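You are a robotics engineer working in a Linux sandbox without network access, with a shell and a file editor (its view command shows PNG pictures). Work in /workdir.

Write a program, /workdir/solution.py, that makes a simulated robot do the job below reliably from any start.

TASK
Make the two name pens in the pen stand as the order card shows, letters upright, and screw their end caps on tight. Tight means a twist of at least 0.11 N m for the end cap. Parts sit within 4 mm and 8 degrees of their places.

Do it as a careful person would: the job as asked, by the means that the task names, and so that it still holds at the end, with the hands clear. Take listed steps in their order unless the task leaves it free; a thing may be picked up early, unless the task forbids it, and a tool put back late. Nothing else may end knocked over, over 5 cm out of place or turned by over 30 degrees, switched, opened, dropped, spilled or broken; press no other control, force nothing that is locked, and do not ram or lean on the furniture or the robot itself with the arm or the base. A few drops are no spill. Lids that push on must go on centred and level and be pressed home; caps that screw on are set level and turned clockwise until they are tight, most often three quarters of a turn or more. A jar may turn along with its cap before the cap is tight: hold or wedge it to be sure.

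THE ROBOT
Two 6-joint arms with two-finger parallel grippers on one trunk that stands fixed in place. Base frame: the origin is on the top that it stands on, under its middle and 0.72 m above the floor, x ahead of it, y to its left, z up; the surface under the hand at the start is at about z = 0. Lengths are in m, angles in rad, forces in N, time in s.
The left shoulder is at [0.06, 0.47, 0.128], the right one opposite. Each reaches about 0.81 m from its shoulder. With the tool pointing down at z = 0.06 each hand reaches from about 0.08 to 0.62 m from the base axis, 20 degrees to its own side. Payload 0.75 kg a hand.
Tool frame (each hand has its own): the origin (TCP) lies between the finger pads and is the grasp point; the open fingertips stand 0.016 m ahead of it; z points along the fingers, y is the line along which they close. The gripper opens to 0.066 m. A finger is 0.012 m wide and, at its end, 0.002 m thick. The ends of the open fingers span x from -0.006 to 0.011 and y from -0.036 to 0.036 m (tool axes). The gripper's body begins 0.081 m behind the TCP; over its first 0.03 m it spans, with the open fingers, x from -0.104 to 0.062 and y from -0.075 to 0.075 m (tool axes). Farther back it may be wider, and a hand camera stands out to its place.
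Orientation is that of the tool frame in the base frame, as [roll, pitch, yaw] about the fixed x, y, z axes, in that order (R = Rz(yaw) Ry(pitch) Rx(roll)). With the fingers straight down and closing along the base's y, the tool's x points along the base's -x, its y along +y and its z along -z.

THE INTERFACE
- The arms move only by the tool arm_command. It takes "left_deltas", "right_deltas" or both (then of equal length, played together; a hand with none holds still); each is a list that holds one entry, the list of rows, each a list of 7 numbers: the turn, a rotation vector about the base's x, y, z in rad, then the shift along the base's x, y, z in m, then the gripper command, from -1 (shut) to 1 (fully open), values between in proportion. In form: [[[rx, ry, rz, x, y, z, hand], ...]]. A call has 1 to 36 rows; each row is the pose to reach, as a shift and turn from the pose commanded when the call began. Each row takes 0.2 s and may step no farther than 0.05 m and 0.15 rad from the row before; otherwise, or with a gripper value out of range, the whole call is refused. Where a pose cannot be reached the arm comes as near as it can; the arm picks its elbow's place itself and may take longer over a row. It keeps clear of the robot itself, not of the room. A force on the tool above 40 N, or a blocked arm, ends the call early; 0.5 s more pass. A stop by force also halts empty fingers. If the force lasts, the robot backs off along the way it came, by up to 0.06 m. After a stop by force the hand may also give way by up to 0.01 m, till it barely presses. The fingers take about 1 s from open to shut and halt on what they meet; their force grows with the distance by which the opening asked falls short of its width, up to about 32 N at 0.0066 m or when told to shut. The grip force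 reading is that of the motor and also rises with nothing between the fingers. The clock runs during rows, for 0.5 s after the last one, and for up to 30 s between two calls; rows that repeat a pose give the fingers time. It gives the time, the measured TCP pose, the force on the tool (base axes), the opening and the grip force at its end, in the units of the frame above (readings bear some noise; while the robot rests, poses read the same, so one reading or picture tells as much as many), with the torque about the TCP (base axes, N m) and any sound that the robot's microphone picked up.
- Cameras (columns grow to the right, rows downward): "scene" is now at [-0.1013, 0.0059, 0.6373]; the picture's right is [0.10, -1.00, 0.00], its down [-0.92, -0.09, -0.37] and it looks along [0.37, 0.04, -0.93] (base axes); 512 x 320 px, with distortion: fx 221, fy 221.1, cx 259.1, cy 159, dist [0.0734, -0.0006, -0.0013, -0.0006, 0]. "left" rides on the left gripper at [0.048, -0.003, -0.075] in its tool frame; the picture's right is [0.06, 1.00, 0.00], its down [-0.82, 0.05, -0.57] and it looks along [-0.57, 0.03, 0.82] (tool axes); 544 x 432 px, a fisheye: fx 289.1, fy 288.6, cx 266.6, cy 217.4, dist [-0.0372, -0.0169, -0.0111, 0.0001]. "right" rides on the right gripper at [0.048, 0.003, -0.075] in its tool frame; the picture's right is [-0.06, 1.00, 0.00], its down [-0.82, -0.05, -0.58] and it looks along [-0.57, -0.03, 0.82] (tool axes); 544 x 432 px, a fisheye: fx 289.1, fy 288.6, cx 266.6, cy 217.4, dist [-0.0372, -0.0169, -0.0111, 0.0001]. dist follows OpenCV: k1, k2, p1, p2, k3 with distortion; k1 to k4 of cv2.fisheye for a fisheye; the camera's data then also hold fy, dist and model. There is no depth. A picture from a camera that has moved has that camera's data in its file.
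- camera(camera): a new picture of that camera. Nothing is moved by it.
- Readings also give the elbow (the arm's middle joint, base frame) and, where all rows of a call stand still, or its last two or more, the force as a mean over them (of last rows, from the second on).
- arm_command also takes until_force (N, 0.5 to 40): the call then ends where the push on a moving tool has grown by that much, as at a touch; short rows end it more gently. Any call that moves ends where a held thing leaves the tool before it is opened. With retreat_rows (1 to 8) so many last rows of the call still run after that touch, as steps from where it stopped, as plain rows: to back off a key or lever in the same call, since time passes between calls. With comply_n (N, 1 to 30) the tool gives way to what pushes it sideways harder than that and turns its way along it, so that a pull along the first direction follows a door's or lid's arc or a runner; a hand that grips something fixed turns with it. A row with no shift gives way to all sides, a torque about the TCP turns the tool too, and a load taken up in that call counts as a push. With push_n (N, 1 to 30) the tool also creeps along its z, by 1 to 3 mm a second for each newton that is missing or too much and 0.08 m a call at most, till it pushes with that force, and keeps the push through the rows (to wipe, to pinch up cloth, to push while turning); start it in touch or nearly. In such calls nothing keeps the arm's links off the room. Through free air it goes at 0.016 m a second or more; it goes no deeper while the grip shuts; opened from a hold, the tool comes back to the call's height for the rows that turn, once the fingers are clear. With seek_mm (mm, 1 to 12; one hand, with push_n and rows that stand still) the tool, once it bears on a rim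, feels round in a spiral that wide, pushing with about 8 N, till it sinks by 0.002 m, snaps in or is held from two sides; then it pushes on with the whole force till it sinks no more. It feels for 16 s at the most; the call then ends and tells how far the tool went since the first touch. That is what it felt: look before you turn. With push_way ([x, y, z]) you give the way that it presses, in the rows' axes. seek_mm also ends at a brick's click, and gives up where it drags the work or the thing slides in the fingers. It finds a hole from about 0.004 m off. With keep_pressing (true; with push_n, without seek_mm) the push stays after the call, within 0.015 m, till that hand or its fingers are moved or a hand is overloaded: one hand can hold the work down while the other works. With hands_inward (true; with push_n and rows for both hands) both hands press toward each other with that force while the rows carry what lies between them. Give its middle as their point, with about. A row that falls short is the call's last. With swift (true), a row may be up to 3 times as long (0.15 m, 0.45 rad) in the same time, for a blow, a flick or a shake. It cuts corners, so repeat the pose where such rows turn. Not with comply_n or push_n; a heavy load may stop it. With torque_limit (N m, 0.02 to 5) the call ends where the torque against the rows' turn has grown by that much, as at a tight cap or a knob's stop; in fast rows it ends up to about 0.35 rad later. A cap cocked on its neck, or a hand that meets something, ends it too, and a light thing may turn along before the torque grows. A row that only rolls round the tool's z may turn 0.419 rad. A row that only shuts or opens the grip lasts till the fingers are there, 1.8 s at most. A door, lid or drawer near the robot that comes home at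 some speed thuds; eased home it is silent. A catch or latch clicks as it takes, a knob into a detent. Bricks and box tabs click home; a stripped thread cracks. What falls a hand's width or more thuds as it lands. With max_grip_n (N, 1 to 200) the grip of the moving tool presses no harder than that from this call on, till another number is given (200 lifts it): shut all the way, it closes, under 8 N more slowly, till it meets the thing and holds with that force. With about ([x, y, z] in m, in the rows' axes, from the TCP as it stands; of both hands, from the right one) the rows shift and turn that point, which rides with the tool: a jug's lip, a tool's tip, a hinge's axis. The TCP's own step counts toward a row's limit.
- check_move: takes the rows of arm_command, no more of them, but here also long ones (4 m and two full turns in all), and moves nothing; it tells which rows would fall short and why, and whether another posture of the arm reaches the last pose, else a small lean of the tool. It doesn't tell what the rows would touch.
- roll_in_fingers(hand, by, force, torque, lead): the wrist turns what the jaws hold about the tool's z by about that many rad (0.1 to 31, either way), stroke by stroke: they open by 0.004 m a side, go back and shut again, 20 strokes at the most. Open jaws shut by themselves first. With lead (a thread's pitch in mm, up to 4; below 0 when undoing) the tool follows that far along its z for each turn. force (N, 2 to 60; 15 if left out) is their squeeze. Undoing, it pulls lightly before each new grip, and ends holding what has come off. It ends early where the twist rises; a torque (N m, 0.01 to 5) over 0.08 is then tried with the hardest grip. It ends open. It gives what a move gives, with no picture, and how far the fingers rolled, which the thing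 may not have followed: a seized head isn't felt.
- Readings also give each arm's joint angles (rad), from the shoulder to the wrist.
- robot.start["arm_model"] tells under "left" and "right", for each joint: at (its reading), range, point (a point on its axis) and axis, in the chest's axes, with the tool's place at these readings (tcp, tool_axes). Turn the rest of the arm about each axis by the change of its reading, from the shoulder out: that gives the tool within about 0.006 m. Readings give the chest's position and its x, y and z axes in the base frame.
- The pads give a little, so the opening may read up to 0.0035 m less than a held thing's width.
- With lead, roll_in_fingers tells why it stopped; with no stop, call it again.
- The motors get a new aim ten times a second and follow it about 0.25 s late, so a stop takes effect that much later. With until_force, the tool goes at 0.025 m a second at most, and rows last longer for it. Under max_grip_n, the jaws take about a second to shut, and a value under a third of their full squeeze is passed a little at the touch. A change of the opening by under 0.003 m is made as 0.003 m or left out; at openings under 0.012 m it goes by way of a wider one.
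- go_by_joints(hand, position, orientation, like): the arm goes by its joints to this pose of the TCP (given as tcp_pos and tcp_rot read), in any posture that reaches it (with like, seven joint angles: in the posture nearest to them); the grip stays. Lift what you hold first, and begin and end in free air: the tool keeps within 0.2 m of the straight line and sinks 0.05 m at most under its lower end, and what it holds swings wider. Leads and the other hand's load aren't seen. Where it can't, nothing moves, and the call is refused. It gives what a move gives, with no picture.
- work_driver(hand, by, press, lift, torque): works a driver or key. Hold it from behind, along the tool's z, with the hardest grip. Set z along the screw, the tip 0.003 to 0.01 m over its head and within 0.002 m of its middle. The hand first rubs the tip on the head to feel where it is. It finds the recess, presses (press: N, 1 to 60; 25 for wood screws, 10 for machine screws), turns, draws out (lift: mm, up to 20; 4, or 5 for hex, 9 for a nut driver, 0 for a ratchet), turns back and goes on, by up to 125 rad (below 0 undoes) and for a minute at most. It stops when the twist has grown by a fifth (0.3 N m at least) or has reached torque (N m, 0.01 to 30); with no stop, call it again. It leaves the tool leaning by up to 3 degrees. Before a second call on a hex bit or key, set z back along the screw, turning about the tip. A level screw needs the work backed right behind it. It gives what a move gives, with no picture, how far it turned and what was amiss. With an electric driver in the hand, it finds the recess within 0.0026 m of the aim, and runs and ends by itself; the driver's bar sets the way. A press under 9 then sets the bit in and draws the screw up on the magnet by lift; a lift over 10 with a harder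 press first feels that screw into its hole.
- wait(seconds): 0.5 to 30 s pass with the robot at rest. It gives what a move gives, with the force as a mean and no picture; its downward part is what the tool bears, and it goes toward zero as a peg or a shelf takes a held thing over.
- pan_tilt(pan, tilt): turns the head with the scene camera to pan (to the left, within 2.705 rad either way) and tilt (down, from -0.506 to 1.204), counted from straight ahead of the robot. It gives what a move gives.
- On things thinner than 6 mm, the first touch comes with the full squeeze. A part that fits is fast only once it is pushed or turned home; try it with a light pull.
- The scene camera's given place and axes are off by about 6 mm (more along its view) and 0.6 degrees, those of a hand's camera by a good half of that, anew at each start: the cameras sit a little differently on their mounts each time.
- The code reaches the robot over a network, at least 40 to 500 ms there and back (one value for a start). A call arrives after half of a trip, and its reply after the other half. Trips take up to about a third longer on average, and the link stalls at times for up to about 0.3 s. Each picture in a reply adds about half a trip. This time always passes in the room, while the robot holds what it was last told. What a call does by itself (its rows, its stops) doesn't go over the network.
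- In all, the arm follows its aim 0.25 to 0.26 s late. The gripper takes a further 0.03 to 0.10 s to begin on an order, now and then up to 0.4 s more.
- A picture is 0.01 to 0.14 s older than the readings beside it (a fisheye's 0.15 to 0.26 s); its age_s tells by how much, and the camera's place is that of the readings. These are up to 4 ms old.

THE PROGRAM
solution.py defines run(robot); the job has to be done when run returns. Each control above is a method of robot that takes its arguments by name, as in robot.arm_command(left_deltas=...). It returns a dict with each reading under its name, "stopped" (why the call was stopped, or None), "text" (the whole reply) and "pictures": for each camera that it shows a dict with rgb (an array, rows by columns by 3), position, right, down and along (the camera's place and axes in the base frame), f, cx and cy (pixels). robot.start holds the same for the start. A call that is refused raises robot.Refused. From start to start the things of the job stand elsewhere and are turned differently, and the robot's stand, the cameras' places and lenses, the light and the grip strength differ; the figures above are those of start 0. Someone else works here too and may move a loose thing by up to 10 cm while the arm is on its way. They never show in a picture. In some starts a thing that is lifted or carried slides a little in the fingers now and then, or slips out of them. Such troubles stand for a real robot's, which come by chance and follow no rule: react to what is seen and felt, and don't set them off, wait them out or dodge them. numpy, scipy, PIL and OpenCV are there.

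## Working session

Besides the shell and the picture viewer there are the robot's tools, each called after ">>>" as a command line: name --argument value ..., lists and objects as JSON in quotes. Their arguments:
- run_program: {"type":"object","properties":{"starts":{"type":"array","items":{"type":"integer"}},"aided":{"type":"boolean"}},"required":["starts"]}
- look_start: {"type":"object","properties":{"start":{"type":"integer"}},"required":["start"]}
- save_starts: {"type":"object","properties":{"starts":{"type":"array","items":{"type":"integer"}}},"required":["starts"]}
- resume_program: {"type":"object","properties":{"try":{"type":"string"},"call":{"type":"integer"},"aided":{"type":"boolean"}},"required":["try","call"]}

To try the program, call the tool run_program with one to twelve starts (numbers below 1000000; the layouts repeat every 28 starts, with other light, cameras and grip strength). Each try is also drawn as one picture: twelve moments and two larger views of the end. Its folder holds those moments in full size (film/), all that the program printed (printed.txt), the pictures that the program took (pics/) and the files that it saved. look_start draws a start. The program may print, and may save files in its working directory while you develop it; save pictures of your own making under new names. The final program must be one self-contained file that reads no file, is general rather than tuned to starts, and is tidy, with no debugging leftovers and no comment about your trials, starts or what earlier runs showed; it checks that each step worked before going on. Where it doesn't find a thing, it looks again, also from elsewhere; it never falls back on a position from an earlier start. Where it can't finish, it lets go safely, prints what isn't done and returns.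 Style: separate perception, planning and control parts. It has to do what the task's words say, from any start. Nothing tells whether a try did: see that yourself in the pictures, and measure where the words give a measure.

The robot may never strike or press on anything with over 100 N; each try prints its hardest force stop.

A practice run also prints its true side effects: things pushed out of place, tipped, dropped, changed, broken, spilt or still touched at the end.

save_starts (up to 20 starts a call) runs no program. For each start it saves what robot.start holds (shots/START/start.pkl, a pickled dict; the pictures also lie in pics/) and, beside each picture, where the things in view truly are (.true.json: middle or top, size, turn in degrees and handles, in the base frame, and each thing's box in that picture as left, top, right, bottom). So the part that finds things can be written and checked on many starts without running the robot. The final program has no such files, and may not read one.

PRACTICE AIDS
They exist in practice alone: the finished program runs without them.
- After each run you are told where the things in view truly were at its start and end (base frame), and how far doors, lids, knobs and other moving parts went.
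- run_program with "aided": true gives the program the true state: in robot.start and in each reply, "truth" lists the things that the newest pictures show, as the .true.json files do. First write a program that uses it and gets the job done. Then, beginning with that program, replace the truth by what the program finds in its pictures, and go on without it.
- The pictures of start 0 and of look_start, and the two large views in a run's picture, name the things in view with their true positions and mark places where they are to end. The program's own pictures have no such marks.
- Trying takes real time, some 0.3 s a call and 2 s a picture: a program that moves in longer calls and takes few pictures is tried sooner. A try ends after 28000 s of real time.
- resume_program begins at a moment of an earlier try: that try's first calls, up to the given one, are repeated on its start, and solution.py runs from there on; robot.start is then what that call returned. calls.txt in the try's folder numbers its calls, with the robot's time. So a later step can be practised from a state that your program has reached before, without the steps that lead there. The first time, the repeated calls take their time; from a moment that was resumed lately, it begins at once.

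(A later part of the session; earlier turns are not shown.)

```bash
cd /workdir && cat src/25_parts* src/30_outline* src/48_bench* src/45_letters*
```

```text
# ---- The parts, and how they look


def tones(rgb):
    """Brightness, greenness and blueness on a log scale; all are zero for bare wood."""
    logs = np.log((np.maximum(rgb, 0) + 10) / (WOOD + 10))
    return logs.mean(-1), logs[..., 1] - logs[..., 0], logs[..., 2] - logs[..., 0]


def colour_range(light=(-9, 9), green=(-9, 9), blue=(-9, 9)):
    """A function that tells, from 0 to 1, whether colours lie within these tones."""
    def likeness(rgb):
        inside = [np.minimum(tone - low, high - tone) for tone, (low, high) in zip(tones(rgb), (light, green, blue))]
        return np.clip(0.5 + np.min(inside, 0) / 0.16, 0, 1)
    return likeness


def turned_shape(profile, sides=24):
    """Corner points of a body of revolution, from (radius, height) pairs in mm."""
    ring = level(np.arange(sides) * 2 * np.pi / sides)
    return 1e-3 * np.vstack([ring * radius + UP * height for radius, height in profile])


def round_bead_shape(radius, height):
    return turned_shape([(np.sqrt(radius ** 2 - z ** 2), z) for z in np.linspace(-height / 2, height / 2, 11)])


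@dataclass(frozen=True, eq=False)
class Kind:
    """A sort of part. Its frame lies in the middle of what is gripped, z up along the hole or rod."""
    name: str
    width: float
    height: float
    shape: np.ndarray
    colour: object
    lengths: tuple    # least and greatest extents of its patch of colour in a picture
    breadths: tuple
    least_score: float    # of a fit that can be believed


WHITE = colour_range(light=(-0.5, 9), green=(0.0, 0.32), blue=(0.23, 0.54))
GREY = colour_range(light=(-0.9, 9), green=(0.0, 0.32), blue=(0.18, 0.54))
DARK = colour_range(light=(-9, -0.75))
BARE_WOOD = colour_range(light=(-0.75, 0.4), green=(-0.14, 0.14), blue=(-0.3, 0.22))
MAT = colour_range(light=(-1.0, -0.15), green=(0.1, 0.4), blue=(0.48, 0.9))
BARREL = turned_shape([(5.9, -32), (5.9, 32)])
CAP_TOP = turned_shape([(5.1, 6.6), (2.8, 7.1)])    # the cap's sides mirror the table

CUBE = Kind("letter bead", 0.015, 0.015, 0.0075 * np.array(list(itertools.product((-1, 1), repeat=3))),
            WHITE, (0.0135, 0.029), (0.011, 0.024), 0.72)
PINK = Kind("pink bead", 0.018, 0.014, round_bead_shape(9, 14),
            colour_range(light=(-1.2, 9), green=(-0.9, -0.17), blue=(-0.22, 0.3)), (0.013, 0.024), (0.010, 0.022), 0.3)
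YELLOW = Kind("yellow bead", 0.026, 0.022, round_bead_shape(13, 22),
              colour_range(light=(-1.3, 9), green=(-0.2, 0.2), blue=(-9, -0.45)), (0.019, 0.033), (0.016, 0.031), 0.3)
CAP = Kind("end cap", 0.014, 0.014, turned_shape([(6.7, -7), (6.7, 3), (6.1, 5), (4.8, 6.4), (2.8, 7)]),
           GREY, (0.006, 0.0165), (0.004, 0.014), 0.35)
TEAL = Kind("teal pen", 0.011, 0.064, BARREL, colour_range(green=(0.42, 9), blue=(0.45, 9)), (0.042, 0.078), (0.006, 0.02), 0.4)
PURPLE = Kind("purple pen", 0.011, 0.064, BARREL, colour_range(light=(-1.2, 9), green=(-9, -0.03), blue=(0.28, 9)),
              (0.042, 0.078), (0.006, 0.02), 0.4)
PENS = (TEAL, PURPLE)
KINDS = (CUBE, PINK, YELLOW, CAP, TEAL, PURPLE)

# What the order card shows on each pen, from the barrel up; a letter stands for its bead.
ORDER = {TEAL: [*"ELBBEP", PINK], PURPLE: [YELLOW, *"TOOS", YELLOW]}


def resting_height(kind):
    return (kind.width if kind in PENS else kind.height) / 2


@dataclass
class Spot:
    """A patch of a part's colour, in the camera's axes; sizes are angles."""
    kind: Kind
    direction: np.ndarray
    length: float
    breadth: float
    on_table: float    # the share of its surroundings that is bare table


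def find_spots(view):
    smooth = cv2.GaussianBlur(view.rgb, (0, 0), 0.6)
    table, spots = np.maximum(BARE_WOOD(smooth), MAT(smooth)), []
    for kind in KINDS:
        mask = (kind.colour(smooth) > 0.5).astype(np.uint8)
        if kind is CUBE:
            bright = (tones(smooth)[0] > 0.1).astype(np.uint8)
            mask &= cv2.dilate(bright, np.ones((31, 31), np.uint8)) & (bright | cv2.morphologyEx(mask, cv2.MORPH_OPEN, np.ones((3, 3), np.uint8)))
        for contour in cv2.findContours(mask, cv2.RETR_LIST, cv2.CHAIN_APPROX_SIMPLE)[0]:
            if not 0.5 <= -cv2.contourArea(contour, oriented=True) < 20000:
                continue
            corners = (cv2.convexHull(contour) + [[0.5, 0], [0, 0.5], [-0.5, 0], [0, -0.5]]).reshape(-1, 2)
            if not view.holds(corners, 2).all():
                continue
            rays = view.directions(corners)
            ahead = unit(rays.mean(0))
            across = unit(np.cross(Y, ahead))
            axes = np.array([across, np.cross(ahead, across)])
            hull = cv2.convexHull((1000 * rays @ axes.T / (rays @ ahead)[:, None]).astype(np.float32))
            m = cv2.moments(hull)
            spreads, ways = np.linalg.eigh(np.array([[m["mu20"], m["mu11"]], [m["mu11"], m["mu02"]]]) / m["m00"])
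            breadth, length = np.sqrt(14 * spreads) / 1000
            middle = np.array([m["m10"], m["m01"]]) / m["m00"] / 1000
            ring = middle + (level(np.arange(24) / 24 * 2 * np.pi)[:, :2] * (0.5 * np.array([breadth, length]) + 0.5 * breadth + 0.008)) @ ways.T
            around = ndimage.map_coordinates(table, view.pixels(ahead + ring @ axes).T[::-1], order=0, mode="nearest")
            spots.append(Spot(kind, unit(ahead + middle @ axes), length, breadth, around.mean()))
    return spots


def sightings(view, slack=0.0):
    """(spot, place on the table) for the spots that have the size of their kind there."""
    found = []
    for spot in view.spots:
        kind = spot.kind
        place = view.at_height(spot.direction, 0.0135 if kind in (CUBE, CAP) else resting_height(kind))
        place[2] = resting_height(kind)
        distance = np.linalg.norm(place - view.position)
        loose = 1 + slack + 50 * view.pixel_size(place)
        if distance < 1.0 and spot.on_table > (0.7 if kind is CAP else 0.4) and all(low / loose < size * distance < high * loose for size, (low, high)
                                  in ((spot.length, kind.lengths), (spot.breadth, kind.breadths))):
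            found.append((spot, place))
    return found


# ---- Fitting the outline of a known convex shape to one or more pictures


def outline(view, corners, count=90):
    """Points on the outline of a convex body as this view sees it, with outward normals."""
    rays = corners - view.position
    ahead = unit(rays.mean(0))
    across = unit(np.cross(ahead, view.frame[:, 1]))
    flat = rays @ np.array([across, np.cross(ahead, across)]).T / (rays @ ahead)[:, None]
    ring = cv2.convexHull(flat.astype(np.float32), returnPoints=False)[:, 0]
    ring = np.append(ring, ring[0])
    gone = np.concatenate([[0], np.cumsum(np.linalg.norm(np.diff(flat[ring], axis=0), axis=1))])
    marks = (np.arange(count) + 0.5) * gone[-1] / count
    points = np.column_stack([np.interp(marks, gone, axis) for axis in corners[ring].T])
    edges = np.diff(corners[ring], axis=0)[np.searchsorted(gone, marks) - 1]
    normals = unit(np.cross(edges, points - view.position))
    return points, normals * np.sign(((points - corners.mean(0)) * normals).sum(1))[:, None]


def edge_strength(view, points, normals, offsets, colour):
    """How much each place along each normal looks like the edge of a thing of this colour."""
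    strip = view.sample(points[:, None] + offsets[:, None] * normals[:, None])
    pixel = view.pixel_size(points.mean(0)) / (offsets[1] - offsets[0])
    slope = pixel * np.linalg.norm(ndimage.gaussian_filter1d(np.sqrt(strip.clip(0) + 8), 0.7 * pixel, 1, order=1), axis=2)
    strength = slope / (slope + 0.7)
    if colour is not None:
        inside = ndimage.shift(colour(strip), (0, 1.6 * pixel), order=1, mode="nearest")
        strength *= 0.15 + 0.85 * inside
    return strength


@dataclass
class Fit:
    position: np.ndarray
    frame: np.ndarray
    score: float
    swelling: float = 0.0


def fit_outline(views, shape, position, frame, freedom, colour=None, usable=None):
    """The pose near the given one whose outline lies best on edges in the pictures.

    Each row of freedom is a change (shift, turn, swelling) that the pose may be off by, either way.
    usable(view, points, normals) tells which outline points can be trusted.
    """
    freedom = np.array(freedom, float)
    spread = np.random.default_rng(0).uniform(-1, 1, (1200, len(freedom)))
    spread[0] = 0
    total, score = np.zeros(len(freedom)), 0.0
    for scales, count in (((1.0, 0.4, 0.15), 1200), ((0.12, 0.06, 0.03, 0.015), 300)):
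        strengths, levers = [], []
        reach = scales[0] * 1.6 * np.linalg.norm(freedom[:, :3], axis=1).max() + 0.003
        step = max(min(view.pixel_size(position) for view in views) / 3, reach / 150)
        offsets = np.arange(-int(reach / step), int(reach / step) + 1) * step
        for view in views:
            points, normals = outline(view, position + shape @ frame.T)
            keep = view.frames(points) & (True if usable is None else usable(view, points, normals))
            if keep.sum() >= 6:
                points, normals = points[keep], normals[keep]
                strengths.append(edge_strength(view, points, normals, offsets, colour))
                levers.append(np.column_stack([normals, np.cross(points - position, normals), np.ones(len(points))]) @ freedom.T / step)
        if not strengths:
            return Fit(position, frame, 0.0)
        strengths, levers, best = np.vstack(strengths), np.vstack(levers), np.zeros(len(freedom))
        for scale in scales:
            blur = 0.5 * scale * np.sqrt((levers ** 2).sum(1).mean()) / count ** (1 / max(len(freedom), 2))
            soft = ndimage.gaussian_filter1d(strengths, max(blur, 0.3), 1)
            trials = best + scale * spread[:count]
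            where = np.clip(len(offsets) // 2 + total @ freedom[:, 6] / step + trials @ levers.T, 0, len(offsets) - 1.001)
            low, share, rows = where.astype(int), where % 1, np.arange(len(soft))
            scores = (soft[rows, low] * (1 - share) + soft[rows, low + 1] * share).mean(1)
            pick = np.argmax(scores - 0.015 * ((total + trials) ** 2).sum(1))
            best, score = trials[pick], scores[pick]
        total, motion = total + best, best @ freedom
        position, frame = position + motion[:3], rotation(motion[3:6]) @ frame
    return Fit(position, frame, score, total @ freedom[:, 6])


def search_outline(views, shape, position, reach, rise=0.0, colour=None, usable=None):
    """Fit a small upright thing that may be off by about its own size, from a grid of guesses."""
    def fit(guess, sideways):
        return fit_outline(views, shape, guess, np.eye(3), shifts(X * sideways, Y * sideways, UP * rise), colour, usable)

    steps = np.array([-0.65, 0, 0.65]) * reach
    fits = [fit(guess, 0.45 * reach) for guess in grid(position, X, Y, steps, steps).reshape(-1, 3)]
    return fit(max(fits, key=lambda fit: fit.score - 0.02 * np.linalg.norm(fit.position - position) / reach).position, 0.001)


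def shifts(*vectors):
    return [[*v, 0, 0, 0, 0] for v in vectors]


def turns(*vectors):
    return [[0, 0, 0, *v, 0] for v in vectors]


def swelling(amount):
    return [[0, 0, 0, 0, 0, 0, amount]]


# ---- What is known about the bench

PEN_BELOW, PEN_ABOVE = 0.045, 0.145    # from the middle of the barrel to the nib and to the rod's tip
ROD_TOP, ROD_LENGTH = 0.194, 0.109     # of a pen that stands in its hole


@dataclass(eq=False)
class Part:
    kind: Kind
    position: np.ndarray
    frame: np.ndarray = field(default_factory=lambda: np.eye(3))
    letters: np.ndarray = field(default_factory=lambda: np.zeros(len(LETTERS)))    # evidence for each
    weight: float = 0.0
    sighted: list = field(default_factory=list)    # (view, place)

    def balls(self):
        if self.kind not in PENS:
            return np.array([[*self.position, (0.66 if self.kind is CUBE else 0.52) * self.kind.width]])
        along = [self.position + self.frame[:, 2] * z for z in (0.006 - PEN_BELOW, 0.032, PEN_ABOVE)]
        return np.vstack([balls_along(along[0], along[1], 0.007), balls_along(along[1], along[2], 0.003)])


class Bench:
    """The fixed things, the parts that lie loose, and what is on the pens that stand."""

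    def __init__(self, arms, post_top):
        self.bases = [arm.kin.shoulder * [1, 1, 0] for arm in arms]
        self.post_top = post_top
        self.holes = self.card = None
        self.parts = []
        self.stacks, self.finished = {}, []
        self.order = list(PENS)

    def stand_frame(self):
        return axis_turn(2, heading(self.holes[TEAL] - self.holes[PURPLE]) - np.pi / 2)

    def space(self, extra_balls=(), without=()):
        """The obstacles, but for some parts or standing pens."""
        columns = [[0, 0, 0.054, 0.045], [0, 0, 0.045, 0.065], [0, 0, 0.036, 0.115]]
        boxes = [(np.array([0.78, 0, 0.5]), np.eye(3), np.array([0.15, 1.0, 0.5]))]
        for base in self.bases:
            columns += [[*base[:2], 0.108, 0.012], [*base[:2], 0.07, 0.086], [*base[:2], 0.058, 0.18]]
            boxes.append((base + [-0.13, 0, 0], np.eye(3), np.array([0.075, 0.065, 0.058])))
        if self.card is not None:
            axes = axis_turn(2, self.card[1]) @ axis_turn(1, 0.17)
            half = np.array([0.06, CARD_WIDTH / 2 + 0.01, CARD_HEIGHT / 2 + 0.02])
            boxes.append((self.card[0] + axes @ [half[0] - 0.005, 0, CARD_HEIGHT / 2], axes, half))
        if self.holes is not None:
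            middle = (self.holes[TEAL] + self.holes[PURPLE]) / 2 * [1, 1, 0]
            boxes += [(middle, self.stand_frame(), np.array(half)) for half in ([0.023, 0.076, STAND_TOP], [0.035, 0.095, 0.007])]
        for pen, stack in self.stacks.items():
            if pen not in without:
                columns += [[*self.holes[pen][:2], 0.007, ROD_TOP + 0.002]]
                columns += [[*self.holes[pen][:2], 0.014, self.stack_top(pen)]] if stack else []
        balls = [balls_along([0, 0, 0.11], self.post_top, 0.034), [[*self.post_top, 0.08]], *extra_balls]
        balls += [part.balls() for part in self.parts if part not in without]
        return Space(np.vstack(balls), np.array(columns), boxes)

    def lacks(self, kind):
        """How many parts of this kind are neither in their places nor on the map."""
        placed = [*self.stacks, *(kind_of(item) for stack in self.stacks.values() for item in stack)]
        return wanted(kind) - placed.count(kind) - sum(part.kind is kind for part in self.parts)

    def stack_top(self, pen):
        return ROD_TOP - ROD_LENGTH + sum(kind_of(item).height for item in self.stacks[pen])

    def letter_of(self, cube):
        """The letter of a cube on the map, when the letters still needed are shared out best."""
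        cubes = [part for part in self.parts if part.kind is CUBE]
        needed = [item for pen in PENS for item in ORDER[pen][len(self.stacks.get(pen, [])):] if isinstance(item, str)]
        evidence = np.array([part.letters - part.letters.max() for part in cubes])[:, [LETTERS.index(letter) for letter in needed]]
        return {cubes[row]: needed[column] for row, column in zip(*linear_sum_assignment(-evidence))}.get(cube)

    def offers(self, item):
        """The parts on the map that are this entry of the order."""
        return [part for part in self.parts if part.kind is kind_of(item) and (part.kind is not CUBE or self.letter_of(part) == item)]

    def pen_of(self, part):
        """The pen that a part belongs to; None for a cap."""
        item = self.letter_of(part) if part.kind is CUBE else part.kind
        return next((pen for pen in PENS if item in (pen, *ORDER[pen])), None)

    def foreseen(self, pens, parts):
        """The bench as it would be with these pens threaded and these parts loose."""
        bench = copy.copy(self)
        bench.stacks, bench.parts = {pen: ORDER[pen] for pen in pens}, parts
        return bench

    def fixtures(self):
        """The obstacles that are no loose parts."""
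        return self.space(without=self.parts)

    def sightings(self, view):
        """The view's sightings that lie on the open table, in free sight."""
        found, space = sightings(view), self.fixtures()
        if not found:
            return []
        places = np.array([place for _, place in found])
        lines = places[:, None] + np.linspace(0.003, 0.3, 50)[:, None] * unit(view.position - places)[:, None]
        reach = np.linalg.norm(view.position - places, axis=1)[:, None] > np.linspace(0.003, 0.3, 50)
        free = space.gaps(lines, np.where(reach, -0.003, -1.0)) > 0
        free &= (places[:, 0] > -0.14) & (np.abs(places[:, 1]) < 0.66)
        return [sighting for sighting, is_free in zip(found, free) if is_free]


def kind_of(item):
    """The kind of an entry of the order."""
    return CUBE if isinstance(item, str) else item


def gather(bench, views, gate=0.012):
    """Parts from the sightings that agree between views, the best attested first."""
    found = [(spot, place, view) for view in views for spot, place in bench.sightings(view)]
    parts = []
    for kind in KINDS:
        own = [entry for entry in found if entry[0].kind is kind]
        places = np.array([place for _, place, _ in own]).reshape(-1, 3)
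        pixels = np.array([view.pixel_size(place) for _, place, view in own])
        weights = 1 / (1 + (pixels / 0.001) ** 2)
        near = cdist(places, places) < gate + 2 * np.maximum.outer(pixels, pixels)
        while weights.any():
            members = near[np.argmax(near @ weights * (weights > 0))] & (weights > 0)
            position = np.average(places[members], 0, weights[members])
            sighted = [(own[i][2], places[i]) for i in np.flatnonzero(members)]
            parts.append(Part(kind, position, weight=weights[members].sum(), sighted=sighted))
            weights[members] = 0
    return sorted(parts, key=lambda part: -part.weight)


def wanted(kind):
    """How many parts of this kind the order takes."""
    return 1 if kind in PENS else 2 if kind is CAP else sum(kind_of(item) is kind for items in ORDER.values() for item in items)


def locate(view, part, reach):
    """The pose of a part on the table, as one close picture shows it."""
    if part.kind is CUBE:
        return fit_cube(view, part.position, reach)
    if part.kind in PENS:
        return fit_outline([view], BARREL, part.position, part.frame, shifts(X * reach, Y * reach) + turns(UP * 0.12), part.kind.colour)
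    fit = search_outline([view], CAP_TOP if part.kind is CAP else part.kind.shape, part.position, reach, 0.0, part.kind.colour)
    return Fit(fit.position, part.frame, fit.score)


def pen_frame(yaw):
    """The frame of a pen that lies with its rod toward this heading."""
    return axis_turn(2, yaw) @ axis_turn(1, np.pi / 2)


def find_pen_heading(part):
    """Where the rod points, from all views that sighted the barrel."""
    yaws, scores = np.radians(np.arange(0, 360, 1.5)), 0
    along, across = level(yaws)[:, None], level(yaws + np.pi / 2)[:, None]
    for view, place in part.sighted:
        def covered(offset):
            colours = view.sample(place + np.linspace(0.045, 0.14, 30)[:, None] * along + offset * across)
            return 1 - np.maximum(BARE_WOOD(colours), MAT(colours))
        rod = (covered(0) - np.maximum(covered(-0.007), covered(0.007))).clip(0).mean(1)
        barrel = part.kind.colour(view.sample(place + np.linspace(-0.028, 0.028, 12)[:, None] * along)).mean(1)
        scores += (rod + 2 * barrel) / view.pixel_size(place)
    return yaws[np.argmax(scores)]


def refine(part):
    """Settle the pose of a gathered part, and read it, from the views that sighted it."""
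    if part.kind in PENS:
        part.frame = pen_frame(find_pen_heading(part))
    fits = [(view, locate(view, Part(part.kind, place, part.frame), 0.004))
            for view, place in part.sighted if view.pixel_size(place) < 0.0016]
    fits = [(view, fit) for view, fit in fits if fit.score > part.kind.least_score]
    if not fits:
        return
    weights = np.array([view.pixel_size(part.position) ** -2 for view, _ in fits])
    part.position = np.average([fit.position for _, fit in fits], 0, weights)
    if part.kind is CUBE:
        part.frame = axis_turn(2, np.angle(weights @ np.exp([4j * heading(fit.frame[:, 0]) for _, fit in fits])) / 4)
        part.letters = sum(read_cube(view, fit.position, part.frame)[2] for view, fit in fits)


def overlap(a, b):
    balls_a, balls_b = a.balls(), b.balls()
    return (cdist(balls_a[:, :3], balls_b[:, :3]) - balls_a[:, 3:] - balls_b[:, 3]).min() < 0


def add_parts(bench, views):
    """Enter the parts that these views show and that the bench still lacks."""
    for part in sorted(gather(bench, views), key=lambda part: (part.kind is CAP, -part.weight)):
        if part.weight > 0.3 and bench.lacks(part.kind):
            refine(part)
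            part.sighted = []
            if not any(overlap(part, other) for other in bench.parts):
                bench.parts.append(part)


# ---- Letter beads: their faces, and what is written on them

LETTERS = "PEBLSOT"
FACE_STEP, FACE_RADIUS = 0.0004, 26    # faces are compared as pictures of 53 by 53 steps


def arc(x, y, half_width, half_height, start, end):
    angles = np.radians(np.linspace(start, end, 16))
    return [*zip(x + half_width * np.cos(angles), y + half_height * np.sin(angles))]


# Middle lines of the letters' strokes, in mm from the middle of the face, y up.
STROKES = {
    "P": [[(-2.4, -4.4), (-2.4, 3.7), *arc(0.7, 1.5, 2.3, 2.2, 90, -90), (-2.4, -0.7)]],
    "E": [[(3.3, 3.7), (-2.4, 3.7), (-2.4, -3.7), (3.5, -3.7)], [(-2.4, 0.1), (3.0, 0.1)]],
    "B": [[(-2.7, 0.1), (-2.7, 3.7), *arc(0.6, 1.9, 2.0, 1.8, 90, -90), (-2.7, 0.1)],
          [(-2.7, 0.1), (-2.7, -3.7), *arc(0.8, -1.8, 2.2, 1.9, -90, 90)]],
    "L": [[(-2.2, 4.4), (-2.2, -3.7), (3.3, -3.7)]],
    "S": [arc(0, 2.0, 2.5, 1.8, 15, 255) + arc(0, -1.9, 2.8, 1.9, 75, -170)],
    "O": [arc(0, 0, 3.5, 3.8, 0, 180) + arc(0, 0, 3.5, 3.8, 180, 360)],
    "T": [[(-3.7, 3.7), (3.7, 3.7)], [(0, 3.7), (0, -4.4)]],
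}
FACE_SPAN = np.arange(-FACE_RADIUS, FACE_RADIUS + 1) * FACE_STEP
FACE_NORMALS = np.vstack([np.eye(3), -np.eye(3)])


def disc(radius):
    return np.clip(0.5 + (radius - np.hypot(*np.meshgrid(FACE_SPAN, FACE_SPAN))) / 0.0008, 0, 1).astype(np.float32)


def letter_ink(letter):
    ink = np.zeros((8 * len(FACE_SPAN),) * 2, np.uint8)
    for stroke in STROKES[letter]:
        points = (np.array(stroke) * [1, -1.04] * 0.001 / FACE_STEP + FACE_RADIUS + 0.5) * 8
        cv2.polylines(ink, [points.astype(np.int32)], False, 1, thickness=int(8 * 0.0018 / FACE_STEP))
    return cv2.resize(ink.astype(np.float32), None, fx=1 / 8, fy=1 / 8, interpolation=cv2.INTER_AREA)


def top_model(yaw):
    edge = np.abs(grid(np.zeros(3), X, Y, FACE_SPAN, FACE_SPAN) @ axis_turn(2, yaw)).max(-1)
    return np.clip(0.5 + (0.0073 - edge) / 0.0008, 0, 1).astype(np.float32) - 1.3 * disc(0.0018)


INKS = [letter_ink(letter) for letter in LETTERS]
TOP_YAWS = np.radians(np.arange(0, 90, 3))
TOP_MODELS = [top_model(yaw) for yaw in TOP_YAWS]


def best_match(picture, model):
    """The best correlation of a model with a picture, and its offset from the middle in rows and columns."""
    scores = np.pad(cv2.matchTemplate(picture, model, cv2.TM_CCOEFF_NORMED), 1, "reflect")
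    row, column = np.add(np.unravel_index(scores[1:-1, 1:-1].argmax(), np.subtract(scores.shape, 2)), 1)
    before, peak, after = np.transpose([scores[row - 1:row + 2, column], scores[row, column - 1:column + 2]])
    fine = 0.5 * (before - after) / np.minimum(before - 2 * peak + after, -1e-9)
    return peak[0], [row, column] + fine - (np.array(scores.shape) - 1) / 2


def face_picture(view, centre, down, right, radius):
    span = np.arange(-radius, radius + 1) * FACE_STEP
    return np.sqrt(view.sample(grid(centre, down, right, span, span))[..., 2].clip(0))


def unshaded(picture):
    return picture - cv2.GaussianBlur(picture, (0, 0), 5)


def fit_cube(view, position, reach):
    """A cube on the table, by its bright top."""
    picture = face_picture(view, position + UP * CUBE.height / 2, X, Y, FACE_RADIUS + int(reach / FACE_STEP))
    scores, offsets = zip(*(best_match(picture, model) for model in TOP_MODELS))
    best = np.argmax(scores)
    return Fit(position + np.append(offsets[best] * FACE_STEP, 0), axis_turn(2, TOP_YAWS[best]), scores[best])


def read_cube(view, position, frame):
    """Evidence for each letter (columns) with each of the cube's faces (rows) as its upper one."""
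    evidence, axes = np.zeros((len(FACE_NORMALS), len(LETTERS))), FACE_NORMALS @ frame.T
    sight, pixel = unit(view.position - position), view.pixel_size(position)
    for normal in axes[axes @ sight > 0.25]:
        weight = min(1.0, (CUBE.width * (normal @ sight) / pixel / 20) ** 2)
        for row, up in zip(evidence, axes):
            is_end = abs(up @ normal) > 0.5
            up = axes[np.argmin(np.abs(axes @ normal))] if is_end else up
            right = np.cross(up, normal)
            picture = face_picture(view, position + normal * CUBE.width / 2, -up, right, 17)
            picture = unshaded(np.minimum(picture, np.percentile(picture[4:-4, 4:-4], 80)))
            blurs = [0.6 * pixel / FACE_STEP / np.linalg.norm(np.cross(sight, way)) for way in (right, up)]
            models = [unshaded(cv2.GaussianBlur(-ink, (0, 0), blurs[0], sigmaY=blurs[1])[9:-9, 9:-9])[3:-3, 3:-3]
                      for ink in ([disc(0.0018)] if is_end else INKS)]
            row -= weight * np.log(1.02 - np.maximum([best_match(picture, model)[0] for model in models], 0) ** 2)
    return evidence
```

```bash
cd /workdir && cat src/50_space* src/55_moves*
```

```text
# ============================================================================
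# Planning
# ============================================================================

# Balls (x, y, z, radius in mm, tool frame) that cover a finger and the hand's body.
FINGER_BALLS = 1e-3 * np.array([
    [1, 1.5, 13.5, 2.5], [4, 1.5, 13.5, 2.5], [7, 1.5, 13.5, 2.5], [-1, 3, 6, 4.5], [8, 3, 6, 4.5],
    [-2, 5, -4, 7], [9, 5, -4, 7], [-6, 9, -19, 10], [11, 9, -19, 10],
    [-10, 14, -40, 15], [14, 14, -40, 15], [-10, 14, -62, 18], [14, 14, -62, 18]])
BODY_BALLS = 1e-3 * np.array(
    [[x, y, -92, 21] for x in (-14, 12) for y in (-62, -31, 0, 31, 62)]
    + [[51, 0, -84, 16], [42, 0, -112, 24], [-82, -10, -108, 28], [-82, 10, -108, 28], [-48, 0, -122, 26],
       [0, 0, -130, 42], [0, 0, -165, 38], [0, 0, -200, 38]])
NO_BALLS = np.zeros((0, 4))


def hand_balls(opening):
    finger = FINGER_BALLS + [0, opening / 2, 0, 0]
    return np.vstack([finger, finger * [1, -1, 1, 1], BODY_BALLS])


def arm_balls(kin, q, hand):
    """Centres and radii of balls that cover the hand and the forearm."""
    elbow, wrist, tcp, frame = kin.links(q)
    fore = elbow[..., None, :] + np.linspace(0, 1, 7)[:-1, None] * (wrist - elbow)[..., None, :]
    centres = np.concatenate([tcp[..., None, :] + hand[:, :3] @ transpose(frame), fore], -2)
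    return centres, np.concatenate([hand[:, 3], [0.055, 0.05, 0.04, 0.04, 0.04, 0.04]])


def whole_arm_balls(kin, q, hand):
    """An arm as an obstacle for the other."""
    return np.vstack([np.column_stack(arm_balls(kin, q, hand)), balls_along(kin.shoulder, kin.links(q)[0], 0.055)])


def park_posture(kin):
    yaw = -0.1 * np.sign(kin.shoulder[1])
    return kin.read_joints(kin.shoulder + 0.21 * level(yaw) + 0.08 * UP, tool_frame(yaw, 0.0))


def balls_along(a, b, radius):
    count = int(np.linalg.norm(np.subtract(b, a)) / max(radius, 0.004)) + 2
    return np.column_stack([np.linspace(a, b, count), np.full(count, radius)])


def box_gaps(outside):
    """Signed distances from a box, given those from each pair of its sides along the first axis."""
    return np.linalg.norm(np.maximum(outside, 0), axis=0) + np.minimum(outside.max(0), 0)


def keep_out_gaps(kin, q, hand):
    """How far the hand is from the zone round the arm's base that the robot will not let it enter."""
    tcp, frame = kin.read_pose(q)
    centres = tcp[..., None, :] + hand[:, :3] @ transpose(frame)
    outside = np.stack([np.linalg.norm((centres - kin.shoulder)[..., :2], axis=-1) - 0.116, centres[..., 2] - 0.086])
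    return box_gaps(outside) - hand[:, 3]


@dataclass
class Space:
    """What an arm must keep clear of, besides the table."""
    balls: np.ndarray      # x, y, z, radius
    columns: np.ndarray    # x, y, radius, top
    boxes: list            # centre, axes, half sizes

    def gaps(self, centres, radii, floor=0.0):
        """The least gap for each set of balls; floor is the height at which each meets the table."""
        flat = centres.reshape(-1, 3)
        outside = np.stack([cdist(flat[:, :2], self.columns[:, :2]) - self.columns[:, 2], flat[:, 2:] - self.columns[:, 3]])
        gap = box_gaps(outside).min(1)
        for centre, axes, half in self.boxes:
            gap = np.minimum(gap, box_gaps((np.abs((flat - centre) @ axes) - half).T))
        near = self.balls[((self.balls[:, :3] > flat.min(0) - 0.15) & (self.balls[:, :3] < flat.max(0) + 0.15)).all(1)]
        if len(near):
            gap = np.minimum(gap, (cdist(flat, near[:, :3]) - near[:, 3]).min(1))
        return (np.minimum(gap.reshape(centres.shape[:-1]), centres[..., 2] - floor) - radii).min(-1)

    def clearance(self, kin, q, hand, on_table=False):
        """The least gap of an arm in each posture; on_table lets the fingertips come down to the table."""
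        centres, radii = arm_balls(kin, q, hand)
        floor = np.where(on_table & (radii < 0.012), -0.03, 0.0)
        elbow = centres[..., len(hand), :]
        upper_arm = segment_gaps(kin.shoulder, elbow, centres[..., :len(hand), :])[0] - hand[:, 3] - 0.04
        return np.minimum(self.gaps(centres, radii, floor), np.minimum(upper_arm, keep_out_gaps(kin, q, hand)).min(-1))


JOINT_LEVERS = np.array([0.5, 0.5, 0.4, 0.15, 0.2, 0.1])


def joint_line(a, b, step=0.015):
    return np.linspace(a, b, int(np.abs(b - a) @ JOINT_LEVERS / step) + 2)


def find_route(kin, hand, space, start, goal, rng, margin=0.03):
    """A short chain of postures whose straight joint lines are free, or None.

    The margin is asked for in full only away from the two ends.
    """
    ends = np.array([start, goal])
    (end_places, end_frames), end_gaps = kin.pose(ends), space.clearance(kin, ends, hand)

    def free(q):
        away = np.maximum(cdist(kin.pose(q)[0], end_places) - 0.01, 0)
        return space.clearance(kin, q, hand) >= np.minimum(margin, (end_gaps - 0.003 + 0.15 * away).min(1))

    def with_free(nodes, extra):
        extra = np.clip(extra[np.isfinite(extra).all(1)], kin.low, kin.high)
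        return np.vstack([nodes, extra[free(extra)][:25]])

    lifted = kin.joints(end_places + np.array([0.05, 0.1, 0.17, 0.25])[:, None, None] * UP, end_frames).reshape(-1, 6)
    nodes, known = with_free(ends, np.vstack([lifted, park_posture(kin)])), {}
    for spread in (0.0, 0.05, 0.1, 0.03, 0.2, 0.1, 0.3, 0.4):
        if spread:
            first, second = rng.choice(nodes[:10], (2, 120))
            between = first + rng.uniform(0, 1, (120, 1)) * (second - first)
            nodes = with_free(nodes, between + rng.normal(0, spread, (120, 6)) / (JOINT_LEVERS + 0.2))
        cost = cdist(nodes * JOINT_LEVERS, nodes * JOINT_LEVERS) + 0.03
        cost += 2 * spread * cost ** 2
        for _ in range(80):
            for (i, j), is_free in known.items():
                if not is_free:
                    cost[i, j] = cost[j, i] = 0
            before = dijkstra(cost, indices=0, return_predecessors=True)[1]
            if before[1] < 0:
                break
            chain = [1]
            while chain[0]:
                chain.insert(0, before[chain[0]])
            for edge in zip(chain, chain[1:]):
                if edge not in known:
                    known[edge] = free(joint_line(*nodes[list(edge)])).all()
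                if not known[edge]:
                    break
            else:
                return nodes[chain]
    return None


def sight_postures(arm, target, rng, azimuth, elevation, distance, off_axis=0.55, count=6000):
    """Random postures whose camera sees the target from within these ranges."""
    azimuths, elevations, distances = (rng.uniform(*span, count) for span in (azimuth, elevation, distance))
    outward = level(azimuths) * np.cos(elevations)[:, None] + UP * np.sin(elevations)[:, None]
    facing = axis_turn(2, azimuths) @ axis_turn(1, -np.pi / 2 - elevations) @ axis_turn(2, rng.uniform(-np.pi, np.pi, count))
    aside = np.column_stack([rng.uniform(-off_axis, off_axis, (count, 2)), np.zeros(count)])
    tools = facing @ rotation(aside) @ arm.mount[1].T
    q = arm.kin.joints(target + outward * distances[:, None] - tools @ arm.mount[0], tools)
    return q[arm.kin.room(q) > 0.05]


def segment_gaps(start, end, points):
    """How far sets of points are from line segments, and how far along these."""
    line, offset = end - start, points - np.asarray(start)[..., None, :]
    share = np.clip(np.einsum("...bi,...i->...b", offset, line) / (line * line).sum(-1)[..., None], 0, 1)
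    return np.linalg.norm(offset - share[..., None] * line[..., None, :], axis=-1), share


def sight_gaps(cameras, target, centres, radii):
    """How far, seen at the target, the lines of sight pass by sets of balls."""
    gaps, share = segment_gaps(cameras, target, centres)
    return ((gaps - radii) / np.maximum(share, 0.3)).min(-1)


def in_sight(arm, q, points):
    """For each posture and point: whether the camera frames it, clear of the open fingers."""
    (camera, axes), (tcp, tool) = arm.camera_pose(q), arm.kin.pose(q)
    framed = arm.lens.holds(arm.lens.pixels((points - camera[:, None]) @ axes), 20)
    fingers = hand_balls(arm.opening)[:2 * len(FINGER_BALLS)]
    return framed & (sight_gaps(arm.mount[0], (points - tcp[:, None]) @ tool, fingers[:, :3], fingers[:, 3]) > 0.01)


def survey_postures(arm, space, marks, cells, rng, count):
    """Postures that between them show these cells of the table and tell most about the arm's errors."""
    q = np.vstack([sight_postures(arm, target, rng, (-np.pi, np.pi), (0.7, 1.4), (0.16, 0.32), count=60)
                   for target in np.vstack([marks, cells[::3]])])
    q = q[arm.kin.pose(q)[1][:, 2, 2] < -0.45]
    q = rng.permutation(q[space.clearance(arm.kin, q, hand_balls(arm.FULL_OPENING)) > 0.06])[:400]
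    cameras = arm.camera_pose(q)[0]
    covers = in_sight(arm, q, cells) & (cdist(cameras, cells) < 0.36)
    sharpness = in_sight(arm, q, marks) / (0.0003 + 0.002 * cdist(cameras, marks) ** 0.5 * (1 + cdist(cameras, marks) ** 2 / 0.2))

    def lines(errors):
        arm.kin.set_errors(errors)
        position, frame = arm.camera_pose(q)
        return unit((marks - position[:, None]) @ frame) * sharpness[..., None]

    errors = arm.kin.errors
    slopes = np.stack([lines(errors + 0.01 * step) for step in np.diag(Kinematics.ERROR_SPREAD)], -1)
    slopes = (slopes - lines(errors)[..., None]).reshape(len(q), -1, len(errors)) / 0.01
    gains = transpose(slopes) @ slopes
    known, worth, chosen = np.eye(len(errors)), np.full(len(cells), 25 / len(cells)), []
    for _ in range(count):
        chosen.append(np.argmax(np.linalg.slogdet(known + gains)[1] + covers @ worth))
        known, worth = known + gains[chosen[-1]], worth * np.where(covers[chosen[-1]], 0.5, 1)
    tour, left = [arm.q], list(q[np.unique(chosen)])
    while left:
        tour.append(left.pop(int(np.argmin(np.abs(np.array(left) - tour[-1]).max(1)))))
    return tour[1:]


def witness_posture(arm, space, target, way, rng):
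    """A posture whose camera looks at the target from the side of a heading, or None."""
    q = np.vstack([sight_postures(arm, target, rng, way + side * np.pi / 2 + np.array([-0.85, 0.85]), (0.1, 0.8), (0.11, 0.32))
                   for side in (1, -1)])
    q = q[in_sight(arm, q, target + np.outer([0, 0.025], UP)).all(1)]
    lines = arm.camera_pose(q)[0] - target
    order = np.argsort(np.linalg.norm(lines, axis=1) + 0.15 * np.abs(np.cos(heading(lines) - way)))
    for batch in np.array_split(order, len(order) // 300 + 1):
        if len(batch):
            sight = target + 0.012 * UP + np.linspace(0.035, 0.3, 50)[:, None] * unit(lines[batch])[:, None]
            radii = np.where(np.linspace(0.035, 0.3, 50) < np.linalg.norm(lines[batch], axis=1)[:, None], 0.008, -1.0)
            good = (space.clearance(arm.kin, q[batch], arm.hand()) > 0.02) & (space.gaps(sight, radii) > 0)
            if good.any():
                return q[batch][good][0]
    return None


# ---- Choosing the arm and the grip for a part

YAWS = np.radians(np.arange(0, 360, 15))
TILTS = np.round(np.arange(-0.7, 0.71, 0.1), 1)
HOVER = 0.04                 # how far above a part the hand stops to look
SIDE_STEP = 0.025            # how far to each side of the rod it goes to look at that
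PEN_GRIP = 0.014             # from the middle of the barrel up to where it is held
SEATED = 0.047               # height of the middle of the barrel in the stand
STEADY_POINT = np.array([0.004, 0, 0.009])    # where the barrel lies in the hand that steadies it
STROKE = 1.8                 # the wrist screws a cap from minus to plus this angle


def open_width(kind):
    return kind.width + 0.02


@dataclass
class Hold:
    """A part's pose in the tool's frame."""
    kind: Kind
    point: np.ndarray
    turn: np.ndarray
    letters: np.ndarray = None

    def balls(self):
        return Part(self.kind, self.point, self.turn).balls()

    def tool_pose(self, position, frame):
        """The pose of the tool that gives the part this one."""
        tool = frame @ self.turn.T
        return position - tool @ self.point, tool

    def foot(self):
        """The middle of the part's lower end."""
        return self.point - self.turn[:, 2] * self.kind.height / 2

    def tilt(self):
        """Of the tool, when the part is upright."""
        return np.arctan2(-self.turn[0, 2], -self.turn[2, 2])


def hold_for(part, tool):
    """How a part on the table comes to lie in the fingers, whose tips just clear the table."""
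    down, turn = -tool[2], tool.T @ part.frame
    x, clear = (0.002, 0.0025) if part.kind is CAP else (0.004, 0.0015 if part.kind is CUBE else 0.0005)
    z = 0.016 - (part.position[2] - clear - max((np.array([-0.001, 0.009]) - x) * down[0])) / down[2]
    return Hold(part.kind, np.array([x, 0, max(z, 0.008)]) - turn[:, 2] * PEN_GRIP * (part.kind in PENS), turn)


CAP_HOLD = hold_for(Part(CAP, resting_height(CAP) * UP), tool_frame(0.0))


def grips(part, skew=0.0):
    """Sets of tool frames; those of a set hold the part alike, but for a turn about its own axis."""
    axis = part.frame[:, 2]
    if abs(axis[2]) < 0.8:
        return [tool_frame(heading(way * axis)[None] + skew, tilt) for way in (1, -1) for tilt in TILTS]
    yaws = heading(part.frame[:, 0]) + (YAWS[::6] if part.kind is CUBE else YAWS)
    return [tool_frame(yaws + skew, tilt) for tilt in TILTS]


def effort(arm, space, hand, positions, frames, shifts, on_table=False):
    """How cramped each tool pose is, with these shifts from it; infinite where it cannot be taken."""
    q = arm.kin.joints(positions[:, None] + shifts, frames[:, None])
    room, costs = arm.kin.room(q).min(1), np.full(len(q), np.inf)
    if (room > 0).any():
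        q, gaps = q[room > 0], space.clearance(arm.kin, q[room > 0], hand, on_table).min(1)
        cost = 0.01 / gaps.clip(1e-6, 0.04) + 0.05 / (room[room > 0] + 0.02) + 0.1 * np.abs(q[:, 0, 3]) + 0.1 / np.sin(q[:, 0, 4])
        costs[room > 0] = np.where(gaps > 0.0015, cost, np.inf)
    return costs


def least(costs, choices):
    best = np.argmin(costs)
    return costs[best], choices[best]


@dataclass
class Plan:
    """A grip on a part; unless it is direct, the part has to be set down and taken anew."""
    cost: float
    arm: object
    tool: np.ndarray
    direct: bool = False


def cheapest(plans):
    return min(plans, key=lambda plan: plan.cost, default=Plan(np.inf, None, None))


class Planner:
    """Rates the ways to bring a part to its pen, with the other arm parked."""

    def __init__(self, arms, bench, pen, part=None):
        self.arms, self.bench, self.pen, self.part = arms, bench, pen, part
        self.hole, self.stops = bench.holes[pen] * [1, 1, 0], None

    def space(self, arm, without, other_balls=None):
        kin = arm.partner.kin
        parked = whole_arm_balls(kin, park_posture(kin), hand_balls(0.066))
        return self.bench.space([parked if other_balls is None else other_balls], [self.part, *without])

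    def ahead(self, kind):
        """A planner for the time when a part of this kind is due."""
        standing = self.bench.order[:self.bench.order.index(self.pen) + (kind is not self.pen)]
        return Planner(self.arms, self.bench.foreseen(standing, self.bench.parts), self.pen, self.part)

    def on_table(self, arm, hold, positions, frames):
        """The effort of taking a part from, or setting it in, each of these poses."""
        return effort(arm, self.space(arm, []), hand_balls(open_width(hold.kind)), *hold.tool_pose(positions, frames),
                      np.outer([0, 0.02, HOVER + 0.01], UP), on_table=True)

    def at_pen(self, arm, hold):
        """Frames that the part can have at the stand, and the effort of each."""
        kind, tilt, frames = hold.kind, hold.tilt(), axis_turn(2, YAWS)
        hand, space = hand_balls(open_width(kind)), self.space(arm, [self.pen])
        if kind is CAP:
            return [self.for_screwing(arm, hold)[0] if abs(tilt) < 0.05 else np.inf], [None]
        if kind in PENS:
            best_tilt, leeway, height = 1.1, 0.25, SEATED + 0.003
            shifts = np.outer([0, 0.03, 0.07], UP)
        else:
            best_tilt, leeway, height = 0.38, 0.44, ROD_TOP
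            frames = frames[::6] @ self.bench.stand_frame() if kind is CUBE else frames
            sides = SIDE_STEP * (frames @ hold.turn[1])[:, None]
            shifts = np.outer([-0.025, 0.035, 0.035], UP) + np.array([0, 1, -1])[:, None] * sides
        if abs(tilt - best_tilt) > leeway:
            return [np.inf], [None]
        costs = effort(arm, space, hand, *hold.tool_pose(self.hole + height * UP, frames), shifts)
        return costs + abs(tilt - best_tilt), frames

    def for_checking(self, arm, bead):
        """A pose near the present one over the rod, from both sides of which the camera sees a threaded bead."""
        position, tool = arm.pose()
        yaw, tilts, backs = heading(tool[:, 1]) - np.pi / 2, np.repeat(TILTS[TILTS >= 0], 3), np.tile([0, 0.02, 0.04], 8)
        positions, tools = position - np.outer(backs, level(yaw)), tool_frame(yaw, tilts)
        costs = effort(arm, self.space(arm, []), arm.hand(), positions, tools, np.outer([SIDE_STEP, -SIDE_STEP], tool[:, 1]))
        seen = in_sight(arm, np.nan_to_num(arm.kin.joints(positions, tools)), bead + np.outer([0.01, -0.025], UP)).all(1)
        cost, number = least(costs + 10 * ~seen + 5 * backs + np.linalg.norm(tools[:, :, 2] - tool[:, 2], axis=1), range(len(costs)))
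        return (positions[number], tools[number]) if np.isfinite(cost) else (position, tool)

    def for_screwing(self, arm, hold):
        """The least effort, the posture in which the cap sits on its rod, and the frame of the steadying hand."""
        hand, helper = hand_balls(open_width(CAP)), arm.partner
        seated = arm.kin.joints(self.hole + (ROD_TOP + 0.002 + hold.point[2]) * UP, tool_frame(0.0))
        if not np.isfinite(seated).all():
            return np.inf, None, None
        sweep = np.column_stack([np.tile(seated[:5], (9, 1)), np.linspace(-STROKE, STROKE, 9)])
        cost = effort(arm, self.space(arm, [self.pen]), hand, *arm.kin.pose(sweep), np.outer([0, 0.012], UP)).max()
        swept = np.vstack([whole_arm_balls(arm.kin, q, hand) for q in sweep])
        tools = np.vstack([tool_frame(np.radians(np.arange(0, 360, 5)), tilt) for tilt in (1.1, 1.2, 1.3)])
        places = self.hole + (SEATED + PEN_GRIP) * UP - tools @ STEADY_POINT
        back = -np.array([0, 0.02, 0.045])[:, None] * unit(tools[:, None, :, 2] * [1, 1, 0])
        help_cost, tool = least(effort(helper, self.space(helper, [self.pen], swept), hand, places, tools, back), tools)
        return cost + help_cost, sweep[0], tool

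    def for_standing(self, arm, hold, rng):
        """The tool's frame over the hole, and a posture in which the other hand looks on; None if there are none."""
        hole = self.bench.holes[self.pen]
        for cost, frame in sorted(zip(*self.at_pen(arm, hold)), key=lambda option: option[0]):
            if np.isfinite(cost):
                tool = frame @ hold.turn.T
                postures = arm.kin.joints(hole - tool @ hold.foot() + np.outer([-0.025, 0.01, 0.045], UP), tool)
                space = self.bench.space([arm.whole_balls(q) for q in postures])
                q = witness_posture(arm.partner, space, hole, heading(tool[:, 2]), rng)
                if q is not None:
                    return tool, q
        return None, None

    def picks(self, skew=0.0):
        """The best plan for each way of holding the part that an arm can take."""
        for arm, tools in itertools.product(self.arms, grips(self.part, skew)):
            hold = hold_for(self.part, tools[0])
            cost, tool = least(self.on_table(arm, hold, self.part.position, tools @ hold.turn), tools)
            if np.isfinite(cost):
                yield Plan(cost + 10 * abs(skew), arm, tool)

    def direct(self):
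        return cheapest(Plan(plan.cost + min(self.at_pen(plan.arm, hold_for(self.part, plan.tool))[0]), plan.arm, plan.tool, True)
                        for plan in self.picks())

    def stopovers(self, kind, rng):
        """Free poses on the table, each with the effort of going on from there to the pen."""
        places = grid(resting_height(kind) * UP, X, Y, np.arange(0.1, 0.45, 0.02), np.arange(-0.3, 0.31, 0.02)).reshape(-1, 3)
        places = rng.permutation(places[self.bench.space(without=[self.part]).gaps(places[:, None], 0.0, -1.0) > 0.035])[:150]
        frames = axis_turn(2, rng.uniform(-np.pi, np.pi, len(places)))
        model = Part(kind, resting_height(kind) * UP, pen_frame(0.0) if kind in PENS else np.eye(3))
        costs = np.full(len(places), np.inf)
        for arm, tools in itertools.product(self.arms, grips(model)):
            hold = hold_for(model, tools[0])
            onward = min(self.at_pen(arm, hold)[0])
            if np.isfinite(onward):
                costs = np.minimum(costs, onward + self.on_table(arm, hold, places, frames @ model.frame))
        stops = [Part(kind, place, frame @ model.frame) for place, frame in zip(places, frames)]
        space = self.bench.space(without=[self.part])
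        return [(cost, stop) for cost, stop in zip(costs, stops)
                if np.isfinite(cost) and space.gaps(stop.balls()[:, :3], stop.balls()[:, 3], -1.0) > 0.015]

    def resting_place(self, arm, hold, rng):
        """The least effort of setting a held part down and going on from there, and the pose to set it in."""
        if self.stops is None:
            self.stops = sorted(self.ahead(hold.kind).stopovers(hold.kind, rng), key=lambda entry: entry[0])[:25]
        if not self.stops:
            return np.inf, None
        costs, stops = zip(*self.stops)
        if hold.kind in PENS:
            tilt = lean = wrap(hold.tilt() - np.pi / 2, np.pi)
            yaws = [[heading(stop.frame[:, 2]) + np.pi * (hold.turn[0, 2] > 0)] for stop in stops]
        else:
            lean, tilt = hold.tilt(), np.clip(hold.tilt(), -0.7, 0.7)
            yaws = [heading(stop.frame[:, 0]) + YAWS[::6 if hold.kind is CUBE else 2] for stop in stops]
        frames = tool_frame(np.ravel(yaws), tilt) @ hold.turn
        places = np.repeat([stop.position for stop in stops], len(yaws[0]), 0)
        costs = np.repeat(costs, len(yaws[0])) + self.on_table(arm, hold, places, frames)
        cost, number = least(costs + 5 * abs(lean - tilt) + 0.5 * abs(tilt - 0.1), range(len(costs)))
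        return cost, Part(hold.kind, places[number], frames[number]) if np.isfinite(cost) else None

    def by_stopover(self, rng):
        """A grip from which the part can be set down within easy reach; askew, if it is cramped where it lies."""
        plans = list(self.picks())
        if cheapest(plans).cost > 4:
            plans += [plan for skew in (-0.3, -0.15, 0.15, 0.3) for plan in self.picks(skew)]
        for plan in plans:
            plan.cost += self.resting_place(plan.arm, hold_for(self.part, plan.tool), rng)[0]
        return cheapest(plans)

    def plan(self, rng):
        plan = self.direct()
        if plan.cost > 4 + 4 * (self.part.kind is CAP) + 2 * (self.part.kind in PENS):
            return cheapest([plan, self.by_stopover(rng)])
        return plan

    def plan_ahead(self, rng):
        """A grip to move the part with now, if the pens will be in the way later; else None."""
        later = cheapest(self.ahead(self.part.kind).picks()).cost
        if later > 4 and later > cheapest(self.picks()).cost + 1 or not np.isfinite(later):
            plan = self.by_stopover(rng)
            return plan if np.isfinite(plan.cost) else None
        return None


def choose_order(arms, bench):
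    """The order of the pens that leaves the most room for screwing their caps on."""
    def screwing(pens):
        later = bench.foreseen(pens, [part for part in bench.parts if bench.pen_of(part) not in (*pens, None)])
        return min(Planner(arms, later, pens[-1]).for_screwing(arm, CAP_HOLD)[0] for arm in arms)

    return min(map(list, itertools.permutations(PENS)), key=lambda pens: screwing(pens[:1]) + screwing(pens))
```

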